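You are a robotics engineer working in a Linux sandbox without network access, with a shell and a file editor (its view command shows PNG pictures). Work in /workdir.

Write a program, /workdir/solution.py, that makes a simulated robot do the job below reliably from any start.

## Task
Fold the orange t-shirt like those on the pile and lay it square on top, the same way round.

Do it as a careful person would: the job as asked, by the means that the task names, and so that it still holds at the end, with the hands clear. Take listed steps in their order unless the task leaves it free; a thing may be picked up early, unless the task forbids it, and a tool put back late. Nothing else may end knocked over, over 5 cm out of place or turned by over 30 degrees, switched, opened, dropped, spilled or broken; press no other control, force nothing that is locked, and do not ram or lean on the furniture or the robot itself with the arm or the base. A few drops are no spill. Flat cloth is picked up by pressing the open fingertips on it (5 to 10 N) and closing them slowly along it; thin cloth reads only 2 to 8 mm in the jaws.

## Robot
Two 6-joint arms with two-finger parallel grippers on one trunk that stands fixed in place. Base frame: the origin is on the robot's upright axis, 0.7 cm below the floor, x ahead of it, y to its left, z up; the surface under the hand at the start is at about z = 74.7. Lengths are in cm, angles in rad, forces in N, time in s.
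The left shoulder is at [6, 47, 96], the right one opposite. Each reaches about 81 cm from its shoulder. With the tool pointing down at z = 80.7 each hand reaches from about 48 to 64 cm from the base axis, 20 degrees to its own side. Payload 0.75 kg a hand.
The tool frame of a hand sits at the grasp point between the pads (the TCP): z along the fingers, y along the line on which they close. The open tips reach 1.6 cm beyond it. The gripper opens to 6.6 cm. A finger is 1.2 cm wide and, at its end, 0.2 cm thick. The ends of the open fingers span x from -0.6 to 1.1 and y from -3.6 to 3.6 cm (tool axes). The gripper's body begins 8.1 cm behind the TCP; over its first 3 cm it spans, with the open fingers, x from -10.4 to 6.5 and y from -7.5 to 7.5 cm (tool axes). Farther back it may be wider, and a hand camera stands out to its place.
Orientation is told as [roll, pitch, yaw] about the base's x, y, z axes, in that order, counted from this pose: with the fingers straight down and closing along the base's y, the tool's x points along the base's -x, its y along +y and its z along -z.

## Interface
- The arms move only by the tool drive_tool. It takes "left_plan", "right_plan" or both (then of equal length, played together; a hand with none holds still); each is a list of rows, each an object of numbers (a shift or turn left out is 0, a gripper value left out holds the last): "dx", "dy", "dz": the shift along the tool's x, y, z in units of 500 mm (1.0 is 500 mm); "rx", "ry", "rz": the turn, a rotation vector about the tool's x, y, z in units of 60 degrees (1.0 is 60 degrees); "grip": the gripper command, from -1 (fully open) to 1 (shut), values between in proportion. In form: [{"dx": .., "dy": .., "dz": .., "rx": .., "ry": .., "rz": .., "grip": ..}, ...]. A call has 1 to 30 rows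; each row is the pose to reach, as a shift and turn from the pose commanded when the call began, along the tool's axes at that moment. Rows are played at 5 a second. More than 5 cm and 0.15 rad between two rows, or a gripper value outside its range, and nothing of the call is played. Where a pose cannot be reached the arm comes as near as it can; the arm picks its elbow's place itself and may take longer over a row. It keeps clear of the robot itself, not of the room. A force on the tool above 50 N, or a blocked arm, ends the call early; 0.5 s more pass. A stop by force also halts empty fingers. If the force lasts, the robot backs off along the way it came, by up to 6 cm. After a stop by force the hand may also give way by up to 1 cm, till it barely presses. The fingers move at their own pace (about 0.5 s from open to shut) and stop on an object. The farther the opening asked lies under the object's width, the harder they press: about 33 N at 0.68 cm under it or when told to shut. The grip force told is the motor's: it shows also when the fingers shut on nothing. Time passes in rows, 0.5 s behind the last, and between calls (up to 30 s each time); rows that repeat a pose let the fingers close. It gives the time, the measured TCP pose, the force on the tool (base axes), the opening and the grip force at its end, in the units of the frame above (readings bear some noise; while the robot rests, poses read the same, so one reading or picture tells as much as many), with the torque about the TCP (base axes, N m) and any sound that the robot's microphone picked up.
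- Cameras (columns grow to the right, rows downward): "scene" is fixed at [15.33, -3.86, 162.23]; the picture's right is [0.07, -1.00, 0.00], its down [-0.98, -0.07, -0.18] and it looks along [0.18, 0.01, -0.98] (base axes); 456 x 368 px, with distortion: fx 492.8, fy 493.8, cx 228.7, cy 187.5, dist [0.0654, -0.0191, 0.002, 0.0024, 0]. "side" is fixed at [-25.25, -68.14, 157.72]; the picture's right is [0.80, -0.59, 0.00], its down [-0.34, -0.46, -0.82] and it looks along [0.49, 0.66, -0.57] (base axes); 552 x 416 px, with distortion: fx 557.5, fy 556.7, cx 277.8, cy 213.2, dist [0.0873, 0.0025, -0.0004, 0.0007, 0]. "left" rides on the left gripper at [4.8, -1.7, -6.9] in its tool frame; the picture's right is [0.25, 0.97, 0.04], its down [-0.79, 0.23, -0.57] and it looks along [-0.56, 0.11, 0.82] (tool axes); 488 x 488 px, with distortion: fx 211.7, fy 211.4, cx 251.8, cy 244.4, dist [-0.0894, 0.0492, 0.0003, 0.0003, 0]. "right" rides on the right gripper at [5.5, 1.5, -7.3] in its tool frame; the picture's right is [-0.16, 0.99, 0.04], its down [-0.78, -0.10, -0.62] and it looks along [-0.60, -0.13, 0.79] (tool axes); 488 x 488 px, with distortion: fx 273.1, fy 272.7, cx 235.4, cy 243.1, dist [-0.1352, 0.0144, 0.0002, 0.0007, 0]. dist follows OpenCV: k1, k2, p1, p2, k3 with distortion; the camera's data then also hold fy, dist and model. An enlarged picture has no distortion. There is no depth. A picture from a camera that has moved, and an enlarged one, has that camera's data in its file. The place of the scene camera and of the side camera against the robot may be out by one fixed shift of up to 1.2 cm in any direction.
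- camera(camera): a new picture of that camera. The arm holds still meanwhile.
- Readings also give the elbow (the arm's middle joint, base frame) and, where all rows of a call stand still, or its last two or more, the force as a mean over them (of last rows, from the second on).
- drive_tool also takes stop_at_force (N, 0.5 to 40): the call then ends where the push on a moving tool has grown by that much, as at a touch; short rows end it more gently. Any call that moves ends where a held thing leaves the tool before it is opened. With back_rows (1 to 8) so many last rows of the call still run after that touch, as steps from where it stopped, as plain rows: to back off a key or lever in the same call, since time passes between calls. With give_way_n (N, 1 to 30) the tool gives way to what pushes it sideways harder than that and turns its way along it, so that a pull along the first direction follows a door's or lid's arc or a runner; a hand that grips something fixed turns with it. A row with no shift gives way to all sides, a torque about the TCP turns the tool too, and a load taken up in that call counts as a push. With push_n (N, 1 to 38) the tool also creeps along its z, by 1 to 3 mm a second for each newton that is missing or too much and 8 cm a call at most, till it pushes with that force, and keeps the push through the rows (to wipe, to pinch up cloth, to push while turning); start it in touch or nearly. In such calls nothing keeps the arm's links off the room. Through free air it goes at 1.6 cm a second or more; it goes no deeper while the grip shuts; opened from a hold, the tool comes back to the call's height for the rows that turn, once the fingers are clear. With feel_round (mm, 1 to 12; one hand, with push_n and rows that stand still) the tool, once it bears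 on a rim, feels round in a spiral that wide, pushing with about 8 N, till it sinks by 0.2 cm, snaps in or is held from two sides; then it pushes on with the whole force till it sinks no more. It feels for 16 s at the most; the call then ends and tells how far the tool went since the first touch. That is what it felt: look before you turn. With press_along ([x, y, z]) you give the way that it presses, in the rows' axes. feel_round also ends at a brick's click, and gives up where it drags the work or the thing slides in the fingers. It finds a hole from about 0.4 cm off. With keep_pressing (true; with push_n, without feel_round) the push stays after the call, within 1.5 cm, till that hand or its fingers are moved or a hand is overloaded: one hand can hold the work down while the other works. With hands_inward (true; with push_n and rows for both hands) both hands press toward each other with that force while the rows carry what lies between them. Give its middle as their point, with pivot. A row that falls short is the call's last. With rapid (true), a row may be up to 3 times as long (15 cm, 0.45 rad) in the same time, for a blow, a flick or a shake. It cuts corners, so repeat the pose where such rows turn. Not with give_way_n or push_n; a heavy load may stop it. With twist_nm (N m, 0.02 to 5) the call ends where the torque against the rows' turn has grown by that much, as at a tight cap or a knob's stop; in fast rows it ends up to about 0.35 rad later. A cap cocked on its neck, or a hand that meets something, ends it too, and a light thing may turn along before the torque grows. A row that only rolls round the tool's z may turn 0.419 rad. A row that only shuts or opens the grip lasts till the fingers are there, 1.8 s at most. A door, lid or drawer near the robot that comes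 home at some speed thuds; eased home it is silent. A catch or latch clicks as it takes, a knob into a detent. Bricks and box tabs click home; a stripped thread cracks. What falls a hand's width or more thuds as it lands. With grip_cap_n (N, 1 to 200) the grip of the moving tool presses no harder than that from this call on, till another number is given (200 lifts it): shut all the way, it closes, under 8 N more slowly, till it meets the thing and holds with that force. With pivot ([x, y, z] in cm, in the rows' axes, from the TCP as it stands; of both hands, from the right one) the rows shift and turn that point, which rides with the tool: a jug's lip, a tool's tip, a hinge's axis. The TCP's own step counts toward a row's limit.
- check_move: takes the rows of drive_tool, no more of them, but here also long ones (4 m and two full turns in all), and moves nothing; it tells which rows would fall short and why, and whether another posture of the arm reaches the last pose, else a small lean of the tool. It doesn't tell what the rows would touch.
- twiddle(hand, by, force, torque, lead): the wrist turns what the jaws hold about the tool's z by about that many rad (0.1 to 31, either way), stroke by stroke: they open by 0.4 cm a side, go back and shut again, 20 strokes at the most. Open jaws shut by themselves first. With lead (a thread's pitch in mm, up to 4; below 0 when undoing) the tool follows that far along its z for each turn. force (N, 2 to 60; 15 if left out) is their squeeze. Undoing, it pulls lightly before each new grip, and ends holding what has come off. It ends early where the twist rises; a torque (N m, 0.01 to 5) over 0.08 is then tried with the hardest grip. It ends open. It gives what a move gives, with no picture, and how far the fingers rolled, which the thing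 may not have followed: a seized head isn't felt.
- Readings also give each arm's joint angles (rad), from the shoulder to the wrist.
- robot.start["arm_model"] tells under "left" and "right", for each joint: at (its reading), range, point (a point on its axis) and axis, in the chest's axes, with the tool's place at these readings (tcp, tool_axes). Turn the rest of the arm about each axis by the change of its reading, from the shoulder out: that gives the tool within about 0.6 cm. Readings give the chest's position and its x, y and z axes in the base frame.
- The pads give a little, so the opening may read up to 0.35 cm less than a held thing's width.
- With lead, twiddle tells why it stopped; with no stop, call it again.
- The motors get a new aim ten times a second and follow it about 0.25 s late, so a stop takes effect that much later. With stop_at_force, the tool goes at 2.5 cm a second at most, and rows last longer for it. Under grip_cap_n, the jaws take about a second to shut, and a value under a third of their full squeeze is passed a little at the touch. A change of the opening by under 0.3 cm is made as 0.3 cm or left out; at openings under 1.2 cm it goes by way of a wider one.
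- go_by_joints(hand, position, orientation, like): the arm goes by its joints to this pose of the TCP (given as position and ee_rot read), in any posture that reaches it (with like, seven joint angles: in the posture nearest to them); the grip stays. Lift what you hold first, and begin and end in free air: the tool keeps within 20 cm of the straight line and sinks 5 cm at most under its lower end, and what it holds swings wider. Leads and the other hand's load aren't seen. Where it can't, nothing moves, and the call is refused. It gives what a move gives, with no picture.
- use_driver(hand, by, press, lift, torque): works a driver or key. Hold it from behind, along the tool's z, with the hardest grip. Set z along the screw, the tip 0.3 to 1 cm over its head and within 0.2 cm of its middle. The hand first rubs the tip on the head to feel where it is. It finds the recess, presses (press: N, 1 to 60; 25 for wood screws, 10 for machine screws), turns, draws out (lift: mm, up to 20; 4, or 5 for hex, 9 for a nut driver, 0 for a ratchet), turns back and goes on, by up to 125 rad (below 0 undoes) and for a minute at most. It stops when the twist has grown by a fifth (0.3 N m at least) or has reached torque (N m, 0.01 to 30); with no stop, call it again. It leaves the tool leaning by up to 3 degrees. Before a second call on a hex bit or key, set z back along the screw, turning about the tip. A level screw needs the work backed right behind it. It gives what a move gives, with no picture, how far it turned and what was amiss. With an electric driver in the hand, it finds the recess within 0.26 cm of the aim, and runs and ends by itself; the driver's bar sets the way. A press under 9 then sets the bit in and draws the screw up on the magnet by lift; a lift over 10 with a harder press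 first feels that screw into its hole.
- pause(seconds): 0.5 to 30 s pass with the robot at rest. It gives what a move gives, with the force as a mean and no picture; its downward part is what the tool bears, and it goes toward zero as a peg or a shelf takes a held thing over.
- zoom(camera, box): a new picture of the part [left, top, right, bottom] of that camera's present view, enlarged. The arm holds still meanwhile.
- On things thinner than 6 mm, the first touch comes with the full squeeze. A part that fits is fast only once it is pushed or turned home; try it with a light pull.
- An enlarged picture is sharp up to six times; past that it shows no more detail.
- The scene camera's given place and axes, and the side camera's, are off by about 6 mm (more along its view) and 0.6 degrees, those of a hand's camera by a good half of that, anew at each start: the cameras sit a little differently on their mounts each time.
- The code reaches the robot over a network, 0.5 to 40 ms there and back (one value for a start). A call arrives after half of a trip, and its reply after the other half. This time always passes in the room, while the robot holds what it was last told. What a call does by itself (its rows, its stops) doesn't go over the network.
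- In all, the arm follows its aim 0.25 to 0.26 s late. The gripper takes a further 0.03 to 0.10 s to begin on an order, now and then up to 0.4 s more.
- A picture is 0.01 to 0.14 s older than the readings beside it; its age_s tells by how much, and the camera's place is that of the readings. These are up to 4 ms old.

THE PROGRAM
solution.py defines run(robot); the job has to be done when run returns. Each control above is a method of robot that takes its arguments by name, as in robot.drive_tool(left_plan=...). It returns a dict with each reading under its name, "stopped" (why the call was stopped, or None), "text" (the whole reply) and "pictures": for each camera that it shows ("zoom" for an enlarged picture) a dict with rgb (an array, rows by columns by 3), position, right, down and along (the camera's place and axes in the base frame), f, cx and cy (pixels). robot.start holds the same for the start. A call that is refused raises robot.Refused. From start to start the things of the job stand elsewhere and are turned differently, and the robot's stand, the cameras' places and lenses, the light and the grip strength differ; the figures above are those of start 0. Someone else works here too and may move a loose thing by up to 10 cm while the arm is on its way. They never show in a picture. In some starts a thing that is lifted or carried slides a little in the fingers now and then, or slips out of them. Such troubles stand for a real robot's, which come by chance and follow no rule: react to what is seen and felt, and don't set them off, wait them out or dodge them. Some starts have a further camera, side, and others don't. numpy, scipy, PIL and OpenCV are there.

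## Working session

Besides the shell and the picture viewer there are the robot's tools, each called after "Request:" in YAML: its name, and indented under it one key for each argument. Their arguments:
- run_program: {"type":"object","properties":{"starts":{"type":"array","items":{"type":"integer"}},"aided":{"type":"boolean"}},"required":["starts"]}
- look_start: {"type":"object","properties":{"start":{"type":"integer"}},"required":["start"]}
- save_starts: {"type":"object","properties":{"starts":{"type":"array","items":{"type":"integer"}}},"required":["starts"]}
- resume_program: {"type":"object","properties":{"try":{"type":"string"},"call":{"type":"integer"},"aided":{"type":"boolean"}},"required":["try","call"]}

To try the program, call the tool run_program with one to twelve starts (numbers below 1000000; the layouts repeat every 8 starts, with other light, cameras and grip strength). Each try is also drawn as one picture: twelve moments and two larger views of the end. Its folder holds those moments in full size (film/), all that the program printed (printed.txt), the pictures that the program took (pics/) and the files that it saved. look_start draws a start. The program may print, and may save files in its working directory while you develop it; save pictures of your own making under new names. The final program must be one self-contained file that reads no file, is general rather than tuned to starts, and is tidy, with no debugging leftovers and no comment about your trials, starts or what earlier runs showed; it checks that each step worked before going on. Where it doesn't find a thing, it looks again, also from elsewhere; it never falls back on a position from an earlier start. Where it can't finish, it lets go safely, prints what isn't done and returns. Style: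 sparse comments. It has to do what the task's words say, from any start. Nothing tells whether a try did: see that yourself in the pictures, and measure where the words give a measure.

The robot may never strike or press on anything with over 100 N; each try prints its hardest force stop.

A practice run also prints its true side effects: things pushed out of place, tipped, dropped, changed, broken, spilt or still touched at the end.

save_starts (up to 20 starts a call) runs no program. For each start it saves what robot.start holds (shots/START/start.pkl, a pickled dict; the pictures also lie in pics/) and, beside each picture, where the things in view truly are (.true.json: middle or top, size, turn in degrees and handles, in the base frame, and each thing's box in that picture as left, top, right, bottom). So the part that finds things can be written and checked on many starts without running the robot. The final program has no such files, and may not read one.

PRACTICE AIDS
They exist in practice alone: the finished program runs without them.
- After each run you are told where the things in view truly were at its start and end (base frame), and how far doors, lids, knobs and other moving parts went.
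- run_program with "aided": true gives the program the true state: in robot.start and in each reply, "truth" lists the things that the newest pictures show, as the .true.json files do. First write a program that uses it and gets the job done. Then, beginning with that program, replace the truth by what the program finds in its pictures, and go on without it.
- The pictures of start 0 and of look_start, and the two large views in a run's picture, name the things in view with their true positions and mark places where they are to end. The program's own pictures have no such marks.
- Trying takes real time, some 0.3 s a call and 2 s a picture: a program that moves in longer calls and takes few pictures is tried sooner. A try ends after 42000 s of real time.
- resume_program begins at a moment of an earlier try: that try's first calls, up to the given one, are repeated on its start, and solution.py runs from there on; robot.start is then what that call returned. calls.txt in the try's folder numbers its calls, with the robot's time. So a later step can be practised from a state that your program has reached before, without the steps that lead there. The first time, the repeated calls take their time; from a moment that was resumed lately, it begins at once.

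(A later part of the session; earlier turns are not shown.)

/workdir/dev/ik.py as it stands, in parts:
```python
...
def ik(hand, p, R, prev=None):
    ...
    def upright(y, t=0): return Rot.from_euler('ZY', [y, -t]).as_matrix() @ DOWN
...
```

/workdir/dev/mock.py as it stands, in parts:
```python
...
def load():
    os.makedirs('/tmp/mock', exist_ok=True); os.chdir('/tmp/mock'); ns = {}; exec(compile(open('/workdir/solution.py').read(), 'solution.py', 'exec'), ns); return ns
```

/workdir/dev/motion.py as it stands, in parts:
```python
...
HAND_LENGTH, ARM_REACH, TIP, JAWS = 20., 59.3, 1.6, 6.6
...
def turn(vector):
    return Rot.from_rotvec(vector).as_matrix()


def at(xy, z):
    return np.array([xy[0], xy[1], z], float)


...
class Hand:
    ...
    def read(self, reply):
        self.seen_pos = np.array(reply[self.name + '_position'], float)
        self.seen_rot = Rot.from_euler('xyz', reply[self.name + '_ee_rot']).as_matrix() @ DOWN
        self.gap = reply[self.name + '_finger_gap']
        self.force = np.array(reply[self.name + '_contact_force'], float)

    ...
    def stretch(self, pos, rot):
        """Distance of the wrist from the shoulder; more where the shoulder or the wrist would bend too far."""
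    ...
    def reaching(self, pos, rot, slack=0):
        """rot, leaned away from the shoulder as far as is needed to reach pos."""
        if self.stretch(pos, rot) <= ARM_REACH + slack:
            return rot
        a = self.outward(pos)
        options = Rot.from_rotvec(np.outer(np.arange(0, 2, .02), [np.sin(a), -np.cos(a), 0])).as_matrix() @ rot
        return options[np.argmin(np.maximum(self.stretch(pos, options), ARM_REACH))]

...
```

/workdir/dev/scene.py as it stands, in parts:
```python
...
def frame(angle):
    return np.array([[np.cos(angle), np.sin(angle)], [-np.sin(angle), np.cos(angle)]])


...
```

```bash
cd /workdir/dev; cat shirt.py unfold.py fold.py
```

```text
# Half of the flat shirt: along (from the neck towards the collar's side) and across.
NAPE, NECK, SHOULDER, CUFF, UNDERCUFF, ARMPIT, HEM, HEM_MIDDLE = HALF = np.array(
    [[-1.5, 0], [0, 5.3], [-4.8, 14.7], [-14, 26.3], [-21, 21], [-19.8, 17], [-46.6, 16.5], [-46.6, 0]])


class Pose:
    """Where the shirt lies: its neck, and the heading from the hem to the neck."""

    def __init__(self, x, y, angle):
        self.origin, self.angle, self.axes = np.array([x, y]), angle, frame(angle)

    def world(self, points):
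        return self.origin + np.asarray(points) @ self.axes

    def local(self, points):
        return (np.asarray(points) - self.origin) @ self.axes.T


def along(corners, side=1):
    """Points one centimetre apart on a run of the half outline, each with its outward normal."""
    rows = []
    for a, b in zip(corners, corners[1:]):
        count = max(1, int(round(distance(a, b))))
        rows += [[a + (b - a) * (i + .5) / count, unit(b - a)[::-1] * [1, -1]] for i in range(count)]
    return np.array(rows) * [1, side]


def misfit(sight, pose, marks):
    """Distance of each mark from the outline, the more where the outline faces another way."""
    points, normals = pose.world(marks[:, 0]), marks[:, 1] @ pose.axes
    facing = (sample(sight.depth, points - normals) - sample(sight.depth, points + normals)) / 2
    return np.hypot(sample(sight.depth, points), 2 * (1 - facing))


def refine(sight, pose, marks):
    x = [*pose.origin, pose.angle]
    for noise in (2, .8):
        x = least_squares(lambda x: sample(sight.depth, Pose(*x).world(marks[:, 0])), x, loss='cauchy', f_scale=noise,
                          x_scale=[1, 1, .04], diff_step=1e-3, max_nfev=30).x
    return Pose(*x)


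class Side:
    """One side of the shirt, from its hem corner to its cuff; sign is that of its across values."""

    def __init__(self, pose, sign, cuff, hem, sleeve):
        self.pose, self.sign, self.cuff, self.hem, self.sleeve = pose, sign, cuff, hem, sleeve


def find_sides(sight):
    """Stretches of the outline that run straight from a corner to an armpit and on round a sleeve."""
    ring = ndimage.gaussian_filter1d(outline(sight.mask), 2, axis=0, mode='wrap')
    sides = []
    for tip in sight.tips():
        for way in (1, -1):
            run = np.roll(ring, -np.argmin(distance(ring, tip)), 0)[::way]
            lengths = np.cumsum(distance(run, np.roll(run, 1, 0)))
            run = np.column_stack([np.interp(np.arange(0, 60, .5), lengths, values) for values in run.T])
            seam = run[10:36]
            axis = np.linalg.svd(seam - seam.mean(0))[2][0]
            axes = frame(heading(axis * np.sign(axis @ (seam[-1] - seam[0]))))
            sign = -np.sign(np.sum(sample(sight.depth, seam + axes[1]) - sample(sight.depth, seam - axes[1])))
            corner = seam.mean(0) + axes[0] * ((tip - seam.mean(0)) @ axes[0])
            pose = Pose(*(corner - HEM * [1, sign] @ axes), heading(axes[0]))
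            a, c = (pose.local(run) * [1, sign]).T
            top = 44 + np.argmax((c + .25 * a)[44:105])
            armpit = np.argmax(c[42:74] - c[32:64] > 3) + 32
            straight = np.ptp(c[10:36]) < 1.5 and -5 < c[0] - HEM[1] < 2.5
            sleeve = c[armpit + 10] - c[armpit] > 3 and top - armpit < 44 and 21 < c[top] < 33 and -28 < a[top] < -7
            if straight and sleeve and all(distance(run[top], s.cuff) > 4 or s.sign != sign for s in sides):
                sides.append(Side(pose, sign, run[top], tip, run[top + 10]))
    return sides
HANG = 55


class Spreader(Bench):
    """Getting the shirt to lie open and face down."""

    def grip_at(self, sight, tip):
        way = sight.inward(tip)
        return tip + BITE * way, way

    def berth(self):
        """The pose in which the shirt is folded: where both hands reach it, clear of the pile."""
        y = max(41, self.pile_edge - HEM[0] + 6.5)
        return Pose(max(self.near_edge(y, y + HEM[0]) + 10, 38.5), y, np.pi / 2)

    def trail(self, hand, sight, tip):
        """Lift the shirt by one tip and lower it halfway, so that its lowest tip lies free; gives the way it went."""
        self.pinch({hand: self.grip_at(sight, tip)}, gap=5.6)
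        y = np.clip(self.pile_edge + 14, -3, 8)
        if hand is self.left:
            start, way = np.array([max(self.near_edge(y) + 16, 40), y]), np.array([0, 1])
        else:
            start, way = np.array([max(self.near_edge(y) + 6, 32), y]), np.array([1, 0])
        rot = upright(hand.outward(start))
        self.carry(*({hand: pose} for pose in (
            (hand.pos + 22 * UP, upright(hand.yaw)), (at(start, self.z + HANG + 6), rot), (None, None),
            (at(start, self.z + HANG - 1), rot), (at(start + 25 * way, self.z + HANG - 24), rot))))
        return way

    def drop(self, hand, way):
        self.carry({hand: (at(hand.pos[:2] + (12 if hand is self.left else 0) * way, self.z + 9), None)})
        self.let_go([hand], JAWS)
        self.lead = -way

    def take_pair(self):
        """Note how the hands are turned against the line between them; gives that line's turn."""
        angle = heading(self.left.pos - self.right.pos) - np.pi / 2
        for hand in self.hands:
            hand.turned = np.clip(wrap(hand.yaw - angle + hand.side * .6), -1.1, 1.1) - hand.side * .6
        return wrap(angle)

    def pair(self, xs, ys, heights):
        """Poses of both hands with their fingertips at these places over the table."""
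        places = np.broadcast_arrays(xs, ys, heights)
        return {h: (np.array([x, y, self.z + TIP + height]), upright(h.turned)) for h, x, y, height in zip(self.hands, *places)}

    def spread(self, hand, sight, tip):
        """Hold the shirt by this tip and by the one that then hangs lowest, and lay it down taut."""
        other = self.right if hand is self.left else self.left
        self.park([other])
        way = self.trail(hand, sight, tip)
        sight = self.glance('trail')
        tip = min(sight.tips(), key=lambda p: p @ way)
        if other.spare(tip) < 0 or distance(tip, hand.pos[:2]) < 14:
            return self.drop(hand, way)
        self.pinch({other: self.grip_at(sight, tip)}, gap=5.6)
        self.take_pair()
        y = min(max(self.pile_edge + 31, 10), self.left_edge(32) - 29)
        near = max(self.near_edge(y - 25, y + 25), 23) + 6
        apart = np.array([.5, -.5])
        self.carry({hand: (None, None), other: (other.pos + 14 * UP, None)}, self.pair(near + 26, y + 36 * apart, 34))
        for span in np.arange(40, 58, 3.5):
            self.carry(self.pair(near + 26, y + span * apart, 34))
            reached = distance(self.left.seen_pos, self.right.seen_pos)
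            log('span %.1f reached %.1f' % (span, reached))  #D
            if span - reached > 2.6:
                break
        ys = y + (reached - 1) * apart
        self.carry(self.pair(near + 30, ys, 31), self.pair(near + 7, ys, 6.5), self.pair(near, ys, 1.8))
        self.let_go(self.hands)
        self.lead = np.array([1, 0])

    def turn_over(self, sight, side):
        """Hang the shirt from a cuff and a hem corner and lay it away, so that its other side lies near and flat."""
        self.pinch({self.left: self.grip_at(sight, side.cuff), self.right: self.grip_at(sight, side.hem)}, gap=5.2)
        angle = self.take_pair()
        ys = self.berth().origin[1] + np.array([CUFF[0], HEM[0] + 2.5])
        near, far = max(self.near_edge(ys[0]) + 3, 28), min(self.far_edge(ys[0]) - 4, 70)
        centre, half = np.array([45, ys.mean()]), np.ptp(ys) / 2 * frame(angle / 2)[1]
        raised = {h: (h.pos + 16 * UP, upright(h.yaw)) for h in self.hands}
        midway = {h: (at(centre + h.side * half, self.z + 40), upright(h.outward(centre))) for h in self.hands}
        hung = self.pair(near, ys, [51, 42])
        self.carry(raised, midway, self.pair(near + 8, ys, [54, 45]), hung, hung, hung)
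        self.peek('hung')  #D
        self.carry(self.pair([far - 8, far - 12], ys, [12, 6]), self.pair([far, far - 8], ys, 3))
        self.let_go(self.hands)
        self.lead = np.array([0, -1])

    def within_reach(self, sight, side):
        spare = min(h.spare(tip + 2.5 * sight.inward(tip)) for h, tip in zip(self.hands, (side.cuff, side.hem)))
        return spare > 0 and unit(side.cuff - side.hem)[1] > .17

    def lies_open(self, sight, side):
        return side.sign > 0 and abs(side.pose.angle - np.pi / 2) < .6 and sight.area > 1200 and not sight.face_up

    def loosen(self, sight, sides):
        """One step towards a side that both hands can take."""
        sleeves = [s.sleeve for s in sides if self.left.spare(s.sleeve) > 0]
        if sleeves:
            return self.spread(self.left, sight, sleeves[0])
        tips = [t for t in sight.tips() if max(h.spare(t + 2.5 * sight.inward(t)) for h in self.hands) > 0]
        if not tips:
            raise Failed('the shirt lies out of reach')
        if self.lead is None or sight.area < 400:
            tip = next((t for t in tips if self.left.spare(t) > 0), tips[0])
            hand = self.left if self.left.spare(tip) > 0 else max(self.hands, key=lambda h: h.spare(tip))
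            return self.drop(hand, self.trail(hand, sight, tip))
        tip = max(tips[:5], key=lambda t: t @ self.lead)
        self.spread(self.right if distance(tip, self.right.shoulder[:2]) < 70 else self.left, sight, tip)
class Folder(Spreader):
    """Folding the open shirt: both sides in, then the hem up to the collar."""

    def side_grips(self, sight, pose, sign, cuff):
        """Where the hands pinch the cuff and the hem corner of one side."""
        out = sign * pose.axes[1]
        hem = sight.edge(pose.world([-35, 13 * sign]), -pose.axes[0])
        corner = sight.edge(hem + 2 * pose.axes[0] - 3 * out, out)
        return {h: (p - max(BITE, 28.1 - p[0]) * out, -out) for h, p in zip(self.hands, (cuff, corner))}

    def fold_over(self, creases, targets, heights, way, rots):
        """Carry the pinched edges over their creases to the targets, and wipe them flat there."""
        mirror = np.eye(3) - 2 * np.outer(at(way, 0), at(way, 0))
        rots = {h: h.reaching(at(xy, self.z + TIP + 2), mirror @ rot * [1, -1, 1]) for h, xy, rot in zip(self.hands, targets, rots)}
        tops = np.add(heights, .9 * distance(creases, targets) - .5)
        for spots, levels, rounds in ((creases, tops, 2), (targets, heights, 2)):
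            self.rig.steer({h: (at(xy, self.z + level) - TIP * rots[h][:, 2], rots[h])
                            for h, xy, level in zip(self.hands, spots, levels)}, rounds, step=2, rest=1)
            self.check_hold(self.hands)
            self.peek('over')  #D
        self.rig.move({h: [(h.pos + at(.3 * way, 0), None, opening(2.5)), (h.pos + at(4.5 * way, 1), None)] for h in self.hands}, step=.9)
        self.peek('wiped')  #D
        self.rig.move({h: [(h.pos + 10 * UP, None)] for h in self.hands})

    def fold_side(self, pose, sign, held, lines, heights):
        """held: the pinched points of the open shirt; lines: how far from its middle the crease is to run at each."""
        held = held + np.array([[1.9, 0], [-.3, 0]])
        creases = [pose.world([a, sign * line]) for (a, _), line in zip(held, lines)]
        targets = [pose.world([a, sign * (2 * line + .6) - c]) for (a, c), line in zip(held, lines)]
        log('fold side', sign, np.array(held).tolist(), lines, np.array(targets).tolist())  #D
        self.fold_over(creases, targets, heights, -sign * pose.axes[1], [h.rot for h in self.hands])

    def fold_near(self, sight, side):
        """Take the near side, lay the shirt out afresh towards the robot and fold that side in."""
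        grips = self.side_grips(sight, side.pose, 1, side.cuff)
        self.pinch(grips)
        held = np.array([CUFF - [-1, distance(grips[self.left][0], side.cuff)], [HEM[0] + 2, HEM[1] - BITE]])
        for hand in self.hands:
            hand.turned = wrap(hand.yaw - side.pose.angle + np.pi / 2)
        pose = self.berth()
        x, ys = pose.origin[0], pose.world(held)[:, 1]
        far = min(self.far_edge(ys[0]) - 3, 71)
        hung = self.pair([far, 65], ys, [51, 42])
        self.carry({h: (h.pos + [4, 0, 14], None) for h in self.hands}, self.pair(54, ys, [53, 44]), hung, hung)
        self.peek('hung')  #D
        self.carry(self.pair([far - 9, 62], ys, [40, 31]), self.pair([x - 6, x - 1], ys, [17, 9]))
        self.rig.steer(self.pair([x - 17, x - 10], ys, [11, 5]), 1, step=2)
        self.peek('dragged')  #D
        self.rig.steer(self.pair([x - 17, x - 11], ys, [5, 2.5]), 1, step=2)
        sight = self.glance('laid')
        marks = along([ARMPIT, HEM, HEM - [0, 8]], -1)
        pose = refine(sight, pose, marks)
        log('laid', pose.origin, np.degrees(pose.angle), 'wanted', self.berth().origin, misfit(sight, pose, marks).round(1))  #D
        self.fold_side(pose, 1, held, (9.8, 7.1), (2, 1.9))
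        return pose

    def fold_far(self, pose):
        sight = self.look('near')
        body = np.concatenate([along([NAPE, NECK]), along([NAPE, NECK, SHOULDER], -1), along([ARMPIT, HEM, HEM_MIDDLE], -1)])
        pose = refine(sight, pose, body)
        near = sight.sides_at(pose, range(-42, -5, 3))[:, 0]
        log('half', pose.origin, np.degrees(pose.angle), 'near', near, 'fit', np.mean(misfit(sight, pose, body) < 1.5), sight.face_up)  #D
        expect(not sight.face_up and np.mean(misfit(sight, pose, body) < 1.5) > .7, 'the shirt does not lie flat')
        expect(5.5 < near.min() and near.max() < 12.5, 'the near side is not folded straight')
        cuff = max((sight.edge(pose.world([a, 0]), -pose.axes[1]) for a in range(-18, -12)), key=lambda p: -p @ pose.axes[1])
        grips = self.side_grips(sight, pose, -1, cuff)
        self.pinch(grips)
        for hand in self.hands:
            hand.turned = hand.yaw
        chest = near[-6:].mean()
        line = 8 + (8.9 - chest) / 2
        self.fold_side(pose, -1, [pose.local(grips[h][0]) for h in self.hands], (line, line - 1.2), (2.7, 2.1))
        return pose, chest

    def pinch_hem(self, pose, held):
        """The hands stand back to back, and lean so that the outer fingers scrape the table and catch every layer."""
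        spots, way, rots = pose.world(held), pose.axes[0], {}
        for hand, spot, yaw, tilts in zip(self.hands, spots, (-1.5 * np.pi, -np.pi / 2), ((-.34, -.4, -.46), (0, .07, .14, .2))):
            options = (upright(pose.angle + yaw - hand.side * skew, tilt) @ turn([.12 * hand.side, 0, 0])
                       for skew in np.arange(.1, .9, .1) for tilt in tilts)
            rots[hand] = hand.first_to_reach(at(spot - 2.8 * way * (hand is self.left), self.z), options)
        self.rig.move({self.left: [((32, 20, self.z + 26), upright(-1.7))]})
        self.pinch({h: (spot, way) for h, spot in zip(self.hands, spots)}, 5.6, rots)
        return [rots[h] @ turn([-.12 * h.side, 0, 0]) for h in self.hands]

    def fold_hem(self, pose, chest):
        sight = self.look('far')
        places = np.arange(-43, -5)
        slope, offset = np.polyfit(places[9:] + 20, sight.sides_at(pose, places[9:]).mean(1), 1)
        pose = Pose(*pose.world([-20, offset]), pose.angle + .6 * slope)
        pose = Pose(*pose.world([sight.ends_at(pose, np.arange(-7, 8), 0)[:, 0].reshape(3, 5).max(1)[::2].mean(), 0]), pose.angle)
        edges = sight.sides_at(pose, places)
        widths = edges[:, 0] - edges[:, 1]
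        across = edges[1:4].mean(0) + [-2.8, 2.8]
        hems = sight.ends_at(pose, across, -30)[:, 1]
        log('strip', pose.origin, np.degrees(pose.angle), 'widths', widths[::3], 'middles', edges.mean(1)[::3], 'hems', hems, 'chest', chest)  #D
        expect(abs(widths[-18:].mean() - 18) < 3.5 and abs(widths[2:] - 18).max() < 4.5, 'the sides are not folded to width')
        held, way = np.column_stack([hems + 3.7, across]), pose.axes[0]
        rots = self.pinch_hem(pose, held)
        self.peek('hem')  #D
        held[:, 1] += .5, -.5
        ends = np.column_stack([-1 - 3.7 + hems.mean() - hems, held[:, 1] - across.mean() + edges[-18:].mean()])
        # The right hand reaches the collar only once the strip has been drawn along by its raised hem.
        rise, slack = 22, 10.2
        pull = next(d for d in np.arange(2, 99, .5) if self.right.spare(pose.world(ends[1] - [d + slack, 0])) > -.5
                    or self.left.spare(pose.world(held[0] - [d, 0])) < -3 or pose.world([-26 - d - slack, 0])[1] < self.pile_edge)

        def raised(shift):
            goals = {}
            for hand, spot, rot in zip(self.hands, pose.world(held + [shift, 0]), rots):
                rot = hand.reaching(at(spot, self.z + rise + TIP), rot)
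                goals[hand] = at(spot, self.z + rise) - TIP * rot[:, 2], rot
            return goals
        self.carry(raised(slack - 2), step=2.5)
        self.rig.steer(raised(-pull), step=2)
        self.peek('drawn')  #D
        drawn = np.mean([p[0] - pose.local(h.fingertips[:2])[0] for h, p in zip(self.hands, held)]) + slack
        n0 = self.tee['neck']; self.glance('drawn'); log('drawn', drawn, 'pull', pull, 'true', distance(n0, self.tee['neck']), [h.fingertips[2] - self.z for h in self.hands])  #D
        pose = Pose(*pose.world([-drawn, 0]), pose.angle)
        self.fold_over(pose.world((held + ends) / 2), pose.world(ends), (3.4, 3.4), way, rots)
        return pose
```

```bash
cd /workdir/dev; cat mock.py t_mock7.py t_mock.py ik.py ed.py both.sh snaps.py mont.py off.py; cat exp5.py
```

```text
"""Kinematic stand-in for the robot: only for catching Python errors and refused rows."""
import pickle, numpy as np, cv2, os, sys
from scipy.spatial.transform import Rotation as Rot
DOWN = np.diag([-1., 1., -1.])
sys.path.insert(0,'/workdir/dev'); from ik import ik, LIM
import traceback
def where(): return [f'{f.name}:{f.lineno}' for f in traceback.extract_stack() if f.filename=='solution.py' and f.name not in ('play','move','carry','run','main','steer')]
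class Refused(Exception): pass
class Mock:
    Refused = Refused
    def __init__(self, k=0):
        self.start = pickle.load(open(f'/workdir/shots/{k}/start.pkl', 'rb')); s = self.start
        self.z = 74.2; self.clock = 0
        self.pose = {h: [np.array(s[h + '_position']), Rot.from_euler('xyz', s[h + '_ee_rot']).as_matrix() @ DOWN, -1.] for h in ('left', 'right')}
        self.mount = {}; self.q = {h: ik(h, *self.pose[h][:2]) for h in self.pose}; self.said = set()
        for h in self.pose:
            p, R, _ = self.pose[h]; c = s['pictures'][h]
            self.mount[h] = {k: R.T @ (np.array(c[k]) - (p if k == 'position' else 0)) for k in ('position', 'right', 'down', 'along')}
        rng = np.random.default_rng(0); n = cv2.GaussianBlur(rng.normal(size=(1200, 1800)).astype('f4'), (0, 0), 9, sigmaY=2.); n /= n.std()
        self.wood = (np.array([200, 170, 120]) * (1 + .05 * n[..., None])).astype('f4')
        self.wood[~self.poly([[22, -60], [80, -60], [80, 48], [22, 48]])] = 60
        self.pile = np.array([48., -36]), .4
        self.shapes = []; self.tee = None; self.on_release = lambda: None
    def say(self, *a):
        k = (a[0], a[1], str(where()))
        if k not in self.said: self.said.add(k); print(*a, where())
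    def px(self, p): return ((np.array([110, 90]) - np.asarray(p, float)) * 10)[..., ::-1]
    def poly(self, p):
        m = np.zeros((1200, 1800), 'u1'); cv2.fillPoly(m, [self.px(p).astype('i4')], 1); return m > 0
    def reply(self, **kw):
        r = dict(stopped=None, text='', clock=self.clock); r.update(kw)
        for h, (p, R, g) in self.pose.items():
            q = p.copy(); q[2] = max(q[2], self.z + 1.6 * -R[2, 2])
            r.update({h + '_position': q.tolist(), h + '_ee_rot': Rot.from_matrix(R @ DOWN.T).as_euler('xyz').tolist(), h + '_finger_gap': max(.4, 3.3 * (1 - g)), h + '_contact_force': [0, 0, 0]})
        return r
    def drive_tool(self, left_plan=None, right_plan=None, **o):
        stopped = None; released = False
        if left_plan and right_plan: assert len(left_plan) == len(right_plan)
        for h, plan in (('left', left_plan), ('right', right_plan)):
            if not plan: continue
            assert 1 <= len(plan) <= 30
            p0, R0, g0 = self.pose[h]; sh = np.array([6, 47 if h == 'left' else -47, 96]); k = 3 if o.get('rapid') else 1
            for row in plan:
                p = p0 + R0 @ np.array([row['dx'], row['dy'], row['dz']]) * 50; R = R0 @ Rot.from_rotvec(np.array([row['rx'], row['ry'], row['rz']]) * np.pi / 3).as_matrix()
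                assert np.linalg.norm(p - self.pose[h][0]) <= 5 * k and Rot.from_matrix(R.T @ self.pose[h][1]).magnitude() <= .15 * k and abs(row['grip']) <= 1, (h, p, self.pose[h][0], Rot.from_matrix(R.T @ self.pose[h][1]).magnitude())
                if np.linalg.norm(p - 20 * R[:, 2] - sh) > 60.2: self.say('out of reach', h, p)
                q = ik(h, p, R, self.q[h]); bad = (q < LIM[:, 0] + .02) | (q > LIM[:, 1] - [0, 0, 0, .1, .05, .1]) | (abs(q) > 2.95)
                if bad[[0, 1, 3, 4, 5]].any(): self.say('limit', h, np.flatnonzero(bad) + 1, p.round(), q.round(2))
                if abs(q[4]) < .2: self.say('singular', h, p.round(), q.round(2))
                if abs(q - self.q[h]).max() > .6: self.say('fast', h, p.round(), q.round(2))
                self.q[h] = q
                self.pose[h] = [p, R, row['grip']]
                if o.get('stop_at_force') and p[2] < self.z + 1.6: stopped = 'force'; break
            released |= g0 > .9 and self.pose[h][2] < .5
        self.clock += len(left_plan or right_plan) * .2 + .5
        if released: self.on_release()
        return self.reply(stopped=stopped)
    def go_by_joints(self, hand, position, orientation):
        self.pose[hand][:2] = np.array(position), Rot.from_euler('xyz', orientation).as_matrix() @ DOWN; self.q[hand] = ik(hand, *self.pose[hand][:2]); return self.reply()
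    def zoom(self, camera, box):
        c = dict(self.start['pictures'][camera])
        if camera in self.pose:
            p, R, _ = self.pose[camera]; c.update({k: R @ v + (p if k == 'position' else 0) for k, v in self.mount[camera].items()})
        w, h = 2 * (box[2] - box[0]), 2 * (box[3] - box[1]); f, cx, cy = 2 * c['f'], 2 * (c['cx'] - box[0]), 2 * (c['cy'] - box[1])
        u, v = np.meshgrid(np.arange(w), np.arange(h)); d = ((u - cx) / f)[..., None] * np.array(c['right']) + ((v - cy) / f)[..., None] * np.array(c['down']) + np.array(c['along']); e = np.array(c['position'])
        def hit(z): return e[:2] + d[..., :2] * ((z - e[2]) / np.minimum(d[..., 2], -.01))[..., None]
        tex = self.wood.copy()
        for pts, col in self.shapes: tex[self.poly(pts)] = col
        q = self.px(hit(self.z)).astype('f4'); rgb = cv2.remap(tex, q[..., 0], q[..., 1], cv2.INTER_LINEAR, borderValue=(60, 60, 60))
        ce, a = self.pile; A = np.array([[np.cos(a), np.sin(a)], [-np.sin(a), np.cos(a)]])
        for hh in (0, 1.4, 2.8, 4.2, 5.6):
            l = (hit(self.z + hh) - ce) @ A.T; rgb[(abs(l) < [10.8, 9.7]).all(-1)] = (200, 105, 45)
        rgb[np.linalg.norm(l - [-3.6, 0], axis=-1) < 4.3] = (160, 200, 80)
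        out = dict(rgb=rgb.clip(0, 255).astype('u1'), f=f, cx=cx, cy=cy, **{k: c[k] for k in ('position', 'right', 'down', 'along')})
        return self.reply(pictures={'zoom': out}, truth=[self.tee] if self.tee else [])
    def camera(self, camera):
        r = self.zoom(camera, [0, 0, 244, 244]); r['pictures'][camera] = r['pictures']['zoom']; return r
ORANGE = (200, 105, 45)
HALF = np.array([[0, 5.5], [-3.5, 15], [-9, 23.5], [-17, 19], [-15, 15.5], [-43, 16]]); FLAT = np.vstack([HALF, HALF[::-1] * [1, -1]])
DIAG = np.vstack([HALF, [[-15, -16], [-9, -23.5], [-3.5, -15], [0, -5.5]]])
def place(p, xy, a): return np.array(p) @ np.array([[np.cos(a), np.sin(a)], [-np.sin(a), np.cos(a)]]) + xy
def load():
    os.makedirs('/tmp/mock', exist_ok=True); os.chdir('/tmp/mock'); ns = {}; exec(compile(open('/workdir/solution.py').read(), 'solution.py', 'exec'), ns); return ns
import sys; sys.path.insert(0,'/workdir/dev')
from mock import *
ns=load(); m=Mock()
H=ns['HALF']; F=np.vstack([H,H[::-1]*[1,-1]])
def state(poly):
    m.shapes=[(poly,ORANGE)] if poly is not None else []; m.tee=dict(name='orange t-shirt',top_z=76,corners=[[0,0,0]],own_corners=[],neck=[49,39,0],lies_open=.5)
A=F.copy(); A[:,1]=A[:,1].clip(None,9.5); B=A.copy(); B[:,1]=B[:,1].clip(-9.5); P=B.copy(); P[:,0]=P[:,0].clip(-22.6)
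S=dict(laid=place(F,[40,38.5],1.55),near=place(A,[40,38.5],1.55),far=place(B,[40,38.5],1.55),hem=place(P,[39,24],1.55),shoved=place(P,[39,26],1.55),top=None)
state(place(P,[42,18,][:2],1.5))
def sl(self,hand,a,b,h,f=ns['Bench'].slide):
    f(self,hand,a,b,h)
    if hand.side<0: m.pile=(b.origin*1.,b.angle)
    else: state(place(P,b.world([11.3,0]),b.angle))
ns['Bench'].slide=sl; del S['near']
for name in ('look','glance'):
    def lk(self,tag,*a,f=getattr(ns['Bench'],name)):
        if tag in S: state(S[tag])
        return f(self,tag,*a)
    setattr(ns['Bench'],name,lk)
m.start["clock"]=float(sys.argv[1]) if len(sys.argv)>1 else 0; ns["run"](m)
import sys; sys.path.insert(0,'/workdir/dev')
from mock import *
ns=load(); m=Mock()
H=ns['HALF']; F=np.vstack([H,H[::-1]*[1,-1]])
def state(poly):
    m.shapes=[(poly,ORANGE)] if poly is not None else []; m.tee=dict(name='orange t-shirt',top_z=76,corners=[[0,0,0]],own_corners=[],neck=[49,39,0],lies_open=.5)
A=F.copy(); A[:,1]=A[:,1].clip(None,9.5); B=A.copy(); B[:,1]=B[:,1].clip(-9.5); P=B.copy(); P[:,0]=P[:,0].clip(-22.6)
S=dict(laid=place(F,[40,38.5],1.55),near=place(A,[40,38.5],1.55),far=place(B,[40,38.5],1.55),hem=place(P,[39,24],1.55),shoved=place(P,[39,26],1.55),top=None)
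state(place(F,[51 if len(sys.argv)<2 else 44,39],1.5))
for name in ('look','glance'):
    def lk(self,tag,*a,f=getattr(ns['Bench'],name)):
        if tag in S: state(S[tag])
        return f(self,tag,*a)
    setattr(ns['Bench'],name,lk)
m.start["clock"]=float(sys.argv[1]) if len(sys.argv)>1 else 0; ns["run"](m)
import numpy as np
from scipy.spatial.transform import Rotation as Rot
DOWN = np.diag([-1., 1., -1.]); M0 = Rot.from_euler('y', np.pi / 2).as_matrix().T @ DOWN
LIM = np.array([[-3.054, 3.054], [-1.815, 1.2217], [.035, 3.107], [-3.054, 3.054], [-1.833, 2.199], [-3.054, 3.054]])
def ik(hand, p, R, prev=None):
    w = p - 20 * R[:, 2] - [6, 47 if hand == 'left' else -47, 96]; d = min(np.linalg.norm(w), 60.55); j1 = np.arctan2(w[1], w[0])
    e = np.arcsin(w[2] / np.linalg.norm(w)); a = np.arccos((30.6**2 + d * d - 900) / (2 * 30.6 * d)); b = np.arccos((900 + d * d - 30.6**2) / (60 * d))
    j2 = 1.375 - e - a; pitch = b - e; j3 = pitch + np.pi / 2 - j2
    q = Rot.from_matrix(Rot.from_euler('ZY', [j1, pitch]).as_matrix().T @ R @ M0.T).as_euler('XYX')
    if prev is not None:
        c = [prev[3:] + (k - prev[3:] + np.pi) % (2 * np.pi) - np.pi for k in (q, np.array([q[0] + np.pi, -q[1], q[2] + np.pi]))]
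        q = min(c, key=lambda k: abs(k - prev[3:]).sum())
    return np.array([j1, j2, j3, *q])
if __name__ == '__main__':
    import pickle
    T = pickle.load(open('/workdir/runs/009_start21/track.pkl', 'rb'))
    print(np.abs([ik(t[0], t[3], t[4], np.delete(t[2], 2)) - np.delete(t[2], 2) for t in T]).max(0))
    def upright(y, t=0): return Rot.from_euler('ZY', [y, -t]).as_matrix() @ DOWN
    for (x, y), a in list(zip([(49.4,-36.4),(48.4,-26.4),(41.8,-33.2),(47,-44.6),(38.6,-38),(53.8,-19.7),(50.9,-34.5),(42.7,-45.1)], [24,-36,41,-83,48,-2,18,33])) + [((45, -35), a) for a in (70, 90, 135, 180, -135)]:
        a = np.radians(a); out = []
        for flip in (1, -1):
            for t in (0, .3, .6, .8):
                R = upright(a, t) @ Rot.from_euler('z', -flip * np.pi / 2).as_matrix(); q = ik('right', np.array([x - 17 * np.cos(a), y - 17 * np.sin(a), 84]), R); out.append('%4.1f/%4.1f' % (q[4], q[5]))
            out.append('|')
        print(round(np.degrees(a)), *out)
def sub(f,a,b):
    f='/workdir/dev/'+f; s=open(f).read(); assert s.count(a)==1,(f,a,s.count(a)); open(f,'w').write(s.replace(a,b))
#!/bin/bash
# both.sh RUN startK lookregex scale cols snapregex px cols
cd /workdir/dev; rm -f ../m.png ../m1.png; python3 mont.py $1 $2 "$3" $4 $5 ${YY:-50,-14}; cp ../m.png ../m1.png; python3 snaps.py $1_$2 "$6" $7 $8; python3 -c "
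import cv2,numpy as np
a,b=cv2.imread('/workdir/m1.png'),cv2.imread('/workdir/m.png'); w=max(a.shape[1],b.shape[1]); p=lambda i:np.pad(i,((0,0),(0,w-i.shape[1]),(0,0))); cv2.imwrite('/workdir/m.png',np.vstack([p(a),p(b)]))"
import sys,glob,cv2,numpy as np,re
fs=[f for d in sys.argv[1].split(',') for f in sorted(glob.glob(f'/workdir/runs/{d}*/snap*.jpg')) if re.search(sys.argv[2],f.split('/')[-1])]; n=int(sys.argv[3]); cols=int(sys.argv[4])
ims=[]
for f in fs:
    im=cv2.resize(cv2.imread(f),(n,n),interpolation=cv2.INTER_AREA); cv2.putText(im,f.split('/')[-2].split('start')[-1]+' '+f.split('snap')[-1][:-4],(2,12),0,.45,(255,255,255),1); ims.append(im)
ims+=[ims[0]*0]*(-len(ims)%cols); cv2.imwrite('/workdir/m.png',np.vstack([np.hstack(ims[i:i+cols]) for i in range(0,len(ims),cols)]))
import sys,glob,pickle,cv2,numpy as np,re
run=sys.argv[1]; starts=sys.argv[2].split(','); pat=sys.argv[3]; sc=float(sys.argv[4]); cols=int(sys.argv[5]) if len(sys.argv)>5 else 0
y0,y1=(int(v) for v in (sys.argv[6].split(',') if len(sys.argv)>6 else (52,-26)))
rows=[]
for k in starts:
    row=[]
    for f in sorted(glob.glob(f'/workdir/runs/{run}_*{k}/look*.jpg')):
        if not re.search(pat,f.split('/')[-1]): continue
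        im=cv2.imread(f); d=pickle.load(open(f[:-3]+'pkl','rb'))
        px=lambda p:(int((64-p[1])*5),int((88-p[0])*5))
        for t in d['truth']:
            if 'own_corners' in t:
                for i,c in enumerate(t['own_corners']): cv2.circle(im,px(c),3,[(255,0,0),(255,255,0),(0,255,0),(255,0,255)][i],-1)
        im=cv2.resize(im[40:355,(64-y0)*5:(64-y1)*5],None,fx=sc,fy=sc,interpolation=cv2.INTER_AREA if sc<1 else cv2.INTER_CUBIC)
        cv2.putText(im,f.split('/')[-2].split('start')[-1]+' '+f.split('look')[-1][:-4],(2,12),0,.45,(0,0,0),1); row.append(im)
    if row: rows.append(row)
if cols: a=sum(rows,[]); rows=[a[i:i+cols] for i in range(0,len(a),cols)]
n=max(map(len,rows)); cv2.imwrite('/workdir/m.png',np.vstack([np.hstack(r+[r[0]*0]*(n-len(r))) for r in rows]))
import os,sys,glob; os.makedirs('/tmp/mock',exist_ok=True); os.chdir('/tmp/mock')
for _f in ('motion','vision','scene','shirt','job'): exec(compile(open(f'/workdir/dev/{_f}.py').read(),_f+'.py','exec'))
def load_views(d):
    V=[]
    for tiles,tool,e in d['views']:
        v=View([{**t,'rgb':cv2.imdecode(t['rgb'],1)} for t in tiles],tool); v.error=e; V.append(v)
    return V
def load_look(f,full=False):
    d=pickle.load(open(f,'rb')); p=d['pile']; d['pile']=Block(p['centre'],p['angle'],p['length'],p['width'],p['height']); d['pile'].lime=p['lime']
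    if full:
        V=load_views(d); top=polygon(d['table'])
        for v in V: v.classify(d['z'],top)
        s=Sight(V,d['z'],top,d['pile'])
    else:
        s=Sight.__new__(Sight); s.mask=np.unpackbits(d['mask']).reshape(GRID.shape[:2])>0; s.area=area(s.mask)
        s.depth=blur(ndimage.distance_transform_edt(s.mask)-ndimage.distance_transform_edt(~s.mask),.3)/SCALE
    d['im']=cv2.imread(f[:-3]+'jpg'); d['tee']=next((t for t in d['truth'] if 'own_corners' in t),None)
    if not full:
        c=chroma(d['im'][...,::-1]); s.green=morph((c[...,0]<-.02)&(c[...,1]>.2),cv2.MORPH_CLOSE,.6)&s.mask
    return s,d
def line(im,pts,col,closed=True): cv2.polylines(im,[np.round(to_pixels(pts)*16).astype('i4')],closed,col,1,cv2.LINE_AA,4)
def dot(im,p,col,r=2): cv2.circle(im,tuple(np.round(to_pixels(p[:2])).astype(int).tolist()),r,col,-1)
def sheet(ims,cols,sc=1,box=(52,-26)):
    ims=[cv2.resize(i[30:360,(64-box[0])*5:(64-box[1])*5],None,fx=sc,fy=sc,interpolation=cv2.INTER_AREA if sc<1 else cv2.INTER_CUBIC) for i in ims]; ims+=[ims[0]*0]*(-len(ims)%cols)
    cv2.imwrite('/workdir/m.png',np.vstack([np.hstack(ims[i:i+cols]) for i in range(0,len(ims),cols)]))
def text(im,s,row=0): cv2.putText(im,s,(66,48+18*row),0,.55,(255,255,255),3); cv2.putText(im,s,(66,48+18*row),0,.55,(0,0,0),1)
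DATA = {21: ([[22.0, -57.2], [81.3, -56.9], [80.8, 51.6], [21.5, 51.3]], 73.85, [[-0.0069, 0.0003, -0.0119, 0.1768, 0.3302, 0.8826], [0.0225, 0.0255, 0.0209, -0.0549, 0.0639, -0.0361], [0.0369, 0.0486, 0.0531, -0.0951, 0.0125, 0.1082], [0.0175, 0.0311, 0.0273, 0.0483, -0.0491, -0.1236], [0.028, 0.0524, 0.0539, 0.0127, -0.0621, 0.041], [0.0072, 0.0268, 0.0273, -0.2178, 0.1626, -0.3838], [0.0211, 0.0586, 0.0486, 0.2718, -0.193, -0.0694]]), 18: ([[25.7, -53.8], [75.4, -55.6], [79.3, 51.9], [29.6, 53.7]], 73.75, [[0.0004, -0.0174, -0.01, 0.3822, -0.8291, 0.7673], [-0.004, 0.0303, -0.0211, -0.4242, 0.095, 0.1735], [-0.0064, -0.0024, -0.0676, -0.0424, -0.009, -0.3493], [-0.0082, 0.0444, -0.0203, -0.0391, 0.2774, 0.0797], [0.0031, 0.0029, -0.0684, 0.1138, -0.1415, -0.2825], [-0.0108, 0.0481, -0.0149, -0.0335, 0.3399, -0.1413], [0.02, 0.0074, -0.0657, 0.3499, -0.3981, -0.178]])}



def main(robot):
    job = Stacker(robot); L, R = job.hands; rig = job.rig
    table, z, ERRORS = DATA[21 if robot.start['clock'] < 228 else 18]; log('clock', robot.start['clock'])
    job.table = np.array(table); job.top = polygon(job.table); job.z = 74.2 if type(robot._r).__name__ == 'Mock' else z; rig.floor = job.z - .6
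    job.known = V = job.shoot(True)
    if type(robot._r).__name__ != 'Mock':
        for v, e in zip(V, ERRORS): v.error = np.array(e); v.find_grain(job.z)
        log([len(p) for a, b, p in register(V[7:], V[:7], job.z, .01)[1]], [v.error for v in V[6:]])
    sight = job.interpret(V, 'survey')
    def peek(tag):
        if tag == 'over' and L.pos[2] < job.z + 9: job.snap(tag, 'scene', (L.pos + R.pos) / 2, 56)
    job.late = False
    job.peek = peek
    if robot.start['clock'] > 228:
        job.turn_over(sight, find_sides(sight)[0]); sight = job.look('over'); log([(s.sign, s.pose.angle) for s in find_sides(sight)], sight.face_up)
    side = next(s for s in find_sides(sight) if job.lies_open(sight, s))
    pose = job.fold_hem(*job.fold_far(job.fold_near(sight, side)))
    crease, length, width = job.packet(job.look('hem'), pose)
    expect(length < 26, 'long')
    if crease.origin[1] < job.pile_edge + 15:
        job.shove(crease.world([-2, 0]), crease.world([job.pile_edge + 16 - crease.origin[1], 0]), .5); crease, length, width = job.packet(job.look('shoved'), pose)
    job.watch(L, (58, 34, 90), (42, 5, 85))
    def peek(tag):
        if tag in ('slid', 'shut'): job.snap(tag, 'left', R.fingertips, 20)
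        if tag == 'lifted': job.snap(tag, 'left', R.fingertips - 10 * UP, 36); job.park([L])
        if tag in ('slid', 'shut', 'lifted', 'out', 'shoved'): return
        job.watch(L, (54, 22, 92), at(job.pile.centre, job.z + 12))
        job.snap(tag, 'left', at(job.pile.centre, job.z + (14 if tag == 'above' else 6)), 36); job.snap(tag, 'scene', at(job.pile.centre, job.z + 8), 38)
    job.peek = peek; job.offset = 0
    job.lay_on_pile(crease, length)
    job.square_up(job.overhang())
    job.overhang(); peek('end')
```

```bash
cd /workdir/dev; cat > t_lay.py <<'E'
exec(open('/workdir/dev/off.py').read()); sys.path.insert(0,'/workdir/dev')
from ik import ik
st=pickle.load(open('/workdir/shots/0/start.pkl','rb')); L,R=Hand('left',st),Hand('right',st)
z=74.
for px,py,a in ((42,-3,0),(42,-3,-.2)):
  for name,h,roll,tilts in (('L+',L,1,(-.3,-.12,0)),('L-',L,-1,(.3,.4)),('R',R,1,(.3,.4,.5))):
    for tilt in tilts:
        out=[]
        for place,height,lean in ((13.75,30,0),(13.75,24,0),(5,23,.1),(-1,18,.2),(-6,8.5,.2),(-6,8.5,.3),(-6,8.5,.45)):
            A=frame(a); across=at(A[1],0); tips=at(np.array([px,py])+place*A[0],z+height)+h.side*7.1*across
            r0=turn(-lean*across)@upright(a+roll*np.pi/2,tilt); r=h.reaching(tips-TIP*r0[:,2],r0); q=ik(h.name,tips-TIP*r[:,2],r)
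            out.append('%4.1f/%4.1f/%4.1f(%.1f)'%(*q[3:],Rot.from_matrix(r@r0.T).magnitude()))
        print(a,name,'%5.2f'%tilt,*out)
for cx,cy in ((37,12),(38,13),(39,14)):
  for name,h,yaw,tilt,lean in (('L-',L,-np.pi,.3,.2),('L-',L,-np.pi,.25,.15),('L+',L,0,-.12,.3),('R',R,0,.5,.3),('R',R,0,.55,.2)):
    r=turn([lean,0,0])@upright(yaw,tilt); print(cx,cy,name,tilt,lean,[round(h.stretch(np.array([cx+6.7*h.side,cy+d,z])-TIP*r[:,2],r),1) for d in (0,3)], ik(h.name,np.array([cx+6.7*h.side,cy+3,z])-TIP*r[:,2],r))
E
python3 t_lay.py
```

```text
0 L+ -0.30 -0.3/ 1.1/-2.1(0.5) -0.3/ 1.2/-2.1(0.3) -0.2/ 1.4/-2.3(0.0) -0.1/ 1.0/-2.4(0.0) -0.0/ 0.6/-2.5(0.0)  0.1/ 0.5/-2.6(0.0)  0.5/ 0.4/-3.0(0.0)
0 L+ -0.12 -0.1/ 1.1/-2.2(0.6) -0.1/ 1.1/-2.2(0.5) -0.0/ 1.5/-2.4(0.1)  0.1/ 1.2/-2.5(0.0)  0.1/ 0.9/-2.6(0.0)  0.3/ 0.8/-2.8(0.0)  0.5/ 0.7/-3.0(0.0)
0 L+  0.00 -0.0/ 1.1/-2.3(0.7) -0.0/ 1.1/-2.3(0.5)  0.1/ 1.5/-2.4(0.2)  0.2/ 1.4/-2.5(0.0)  0.2/ 1.0/-2.7(0.0)  0.3/ 1.0/-2.8(0.0)  0.5/ 0.9/-3.0(0.0)
0 L-  0.30 -0.3/ 1.1/ 1.1(0.5) -0.3/ 1.2/ 1.0(0.3) -0.2/ 1.4/ 0.8(0.0) -0.1/ 1.0/ 0.8(0.0) -0.0/ 0.6/ 0.7(0.0)  0.1/ 0.5/ 0.5(0.0)  0.5/ 0.4/ 0.2(0.0)
0 L-  0.40 -0.4/ 1.1/ 1.1(0.4) -0.4/ 1.2/ 1.1(0.3) -0.2/ 1.2/ 0.9(0.0) -0.2/ 0.8/ 0.9(0.0) -0.2/ 0.5/ 0.8(0.0) -0.0/ 0.4/ 0.7(0.0)  0.5/ 0.3/ 0.2(0.0)
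0 R  0.30  0.3/ 1.3/-1.1(0.3)  0.3/ 1.4/-1.1(0.2)  0.2/ 1.2/-1.0(0.0)  0.1/ 0.9/-0.9(0.0)  0.1/ 0.5/-0.8(0.0) -0.1/ 0.4/-0.6(0.0) -0.6/ 0.3/-0.2(0.0)
0 R  0.40  0.4/ 1.4/-1.1(0.2)  0.4/ 1.4/-1.1(0.1)  0.3/ 1.1/-1.0(0.0)  0.2/ 0.8/-1.0(0.0)  0.3/ 0.4/-1.0(0.0)  0.1/ 0.3/-0.9(0.0) -0.5/ 0.2/-0.3(0.0)
0 R  0.50  0.5/ 1.4/-1.1(0.2)  0.5/ 1.4/-1.1(0.1)  0.4/ 1.1/-1.1(0.0)  0.4/ 0.7/-1.2(0.0)  0.6/ 0.4/-1.4(0.0)  0.6/ 0.2/-1.4(0.0)  0.2/ 0.0/-1.0(0.0)
-0.2 L+ -0.30 -0.4/ 0.9/-1.8(0.7) -0.4/ 1.0/-1.8(0.5) -0.2/ 1.4/-2.1(0.0) -0.2/ 1.0/-2.1(0.0) -0.2/ 0.7/-2.1(0.0) -0.1/ 0.5/-2.2(0.0)  0.2/ 0.3/-2.4(0.0)
-0.2 L+ -0.12 -0.2/ 0.9/-2.0(0.7) -0.2/ 0.9/-2.0(0.6) -0.0/ 1.4/-2.2(0.1)  0.0/ 1.2/-2.2(0.0)  0.1/ 0.8/-2.3(0.0)  0.2/ 0.7/-2.4(0.0)  0.4/ 0.6/-2.7(0.0)
-0.2 L+  0.00 -0.0/ 0.9/-2.1(0.8) -0.0/ 0.9/-2.1(0.7)  0.1/ 1.4/-2.2(0.2)  0.1/ 1.3/-2.3(0.0)  0.2/ 1.0/-2.4(0.0)  0.3/ 0.9/-2.5(0.0)  0.5/ 0.7/-2.8(0.0)
-0.2 L-  0.30 -0.4/ 0.9/ 1.4(0.7) -0.4/ 1.0/ 1.3(0.5) -0.2/ 1.4/ 1.1(0.0) -0.2/ 1.0/ 1.0(0.0) -0.2/ 0.7/ 1.0(0.0) -0.1/ 0.5/ 1.0(0.0)  0.2/ 0.3/ 0.7(0.0)
-0.2 L-  0.40 -0.5/ 0.9/ 1.4(0.6) -0.5/ 1.0/ 1.4(0.5) -0.3/ 1.4/ 1.1(0.0) -0.3/ 0.9/ 1.2(0.0) -0.4/ 0.6/ 1.2(0.0) -0.3/ 0.4/ 1.2(0.0) -0.1/ 0.2/ 1.1(0.0)
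-0.2 R  0.30  0.2/ 1.5/-0.8(0.1)  0.2/ 1.5/-0.8(0.0)  0.1/ 1.2/-0.7(0.0) -0.0/ 0.8/-0.5(0.0) -0.1/ 0.5/-0.4(0.0) -0.3/ 0.5/-0.2(0.0) -0.7/ 0.5/ 0.2(0.0)
-0.2 R  0.40  0.3/ 1.5/-0.8(0.1)  0.3/ 1.4/-0.9(0.0)  0.2/ 1.0/-0.8(0.0)  0.1/ 0.7/-0.6(0.0)  0.0/ 0.4/-0.5(0.0) -0.3/ 0.3/-0.2(0.0) -0.9/ 0.3/ 0.3(0.0)
-0.2 R  0.50  0.4/ 1.5/-0.9(0.0)  0.4/ 1.3/-1.0(0.0)  0.3/ 0.9/-0.9(0.0)  0.2/ 0.6/-0.8(0.0)  0.2/ 0.3/-0.7(0.0) -0.2/ 0.2/-0.3(0.0) -1.2/ 0.2/ 0.7(0.0)
37 12 L- 0.3 0.2 [np.float64(59.0), np.float64(57.7)] [-0.69  1.06  0.89 -0.04  1.55  2.43]
37 12 L- 0.25 0.15 [np.float64(57.9), np.float64(57.0)] [-0.68  0.99  1.02 -0.04  1.42  2.45]
37 12 L+ -0.12 0.3 [np.float64(58.1), np.float64(57.0)] [-0.76  1.    1.01  0.13  1.43 -0.82]
37 12 R 0.5 0.3 [np.float64(57.3), np.float64(58.8)] [ 1.33  1.16  0.76 -0.55  0.89  1.69]
37 12 R 0.55 0.2 [np.float64(58.1), np.float64(60.7)] [ 1.35  1.29  0.5  -0.56  1.1   1.6 ]
38 13 L- 0.3 0.2 [np.float64(59.1), np.float64(57.8)] [-0.66  1.07  0.87 -0.03  1.56  2.46]
38 13 L- 0.25 0.15 [np.float64(58.0), np.float64(57.0)] [-0.66  1.    1.   -0.04  1.43  2.47]
38 13 L+ -0.12 0.3 [np.float64(58.1), np.float64(57.0)] [-0.74  1.    1.01  0.14  1.43 -0.79]
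38 13 R 0.5 0.3 [np.float64(57.9), np.float64(59.9)] [ 1.32  1.25  0.59 -0.51  0.96  1.62]
38 13 R 0.55 0.2 [np.float64(58.8), np.float64(61.2)] [ 1.34  1.4   0.28 -0.53  1.19  1.53]
39 14 L- 0.3 0.2 [np.float64(59.2), np.float64(57.9)] [-0.64  1.08  0.85 -0.02  1.57  2.48]
39 14 L- 0.25 0.15 [np.float64(58.1), np.float64(57.1)] [-0.63  1.01  0.99 -0.03  1.44  2.5 ]
39 14 L+ -0.12 0.3 [np.float64(58.1), np.float64(57.1)] [-0.71  1.    1.    0.15  1.43 -0.77]
39 14 R 0.5 0.3 [np.float64(58.5), np.float64(61.2)] [ 1.3   1.4   0.28 -0.46  1.09  1.52]
39 14 R 0.55 0.2 [np.float64(59.9), np.float64(62.3)] [ 1.33  1.4   0.28 -0.53  1.19  1.52]
```

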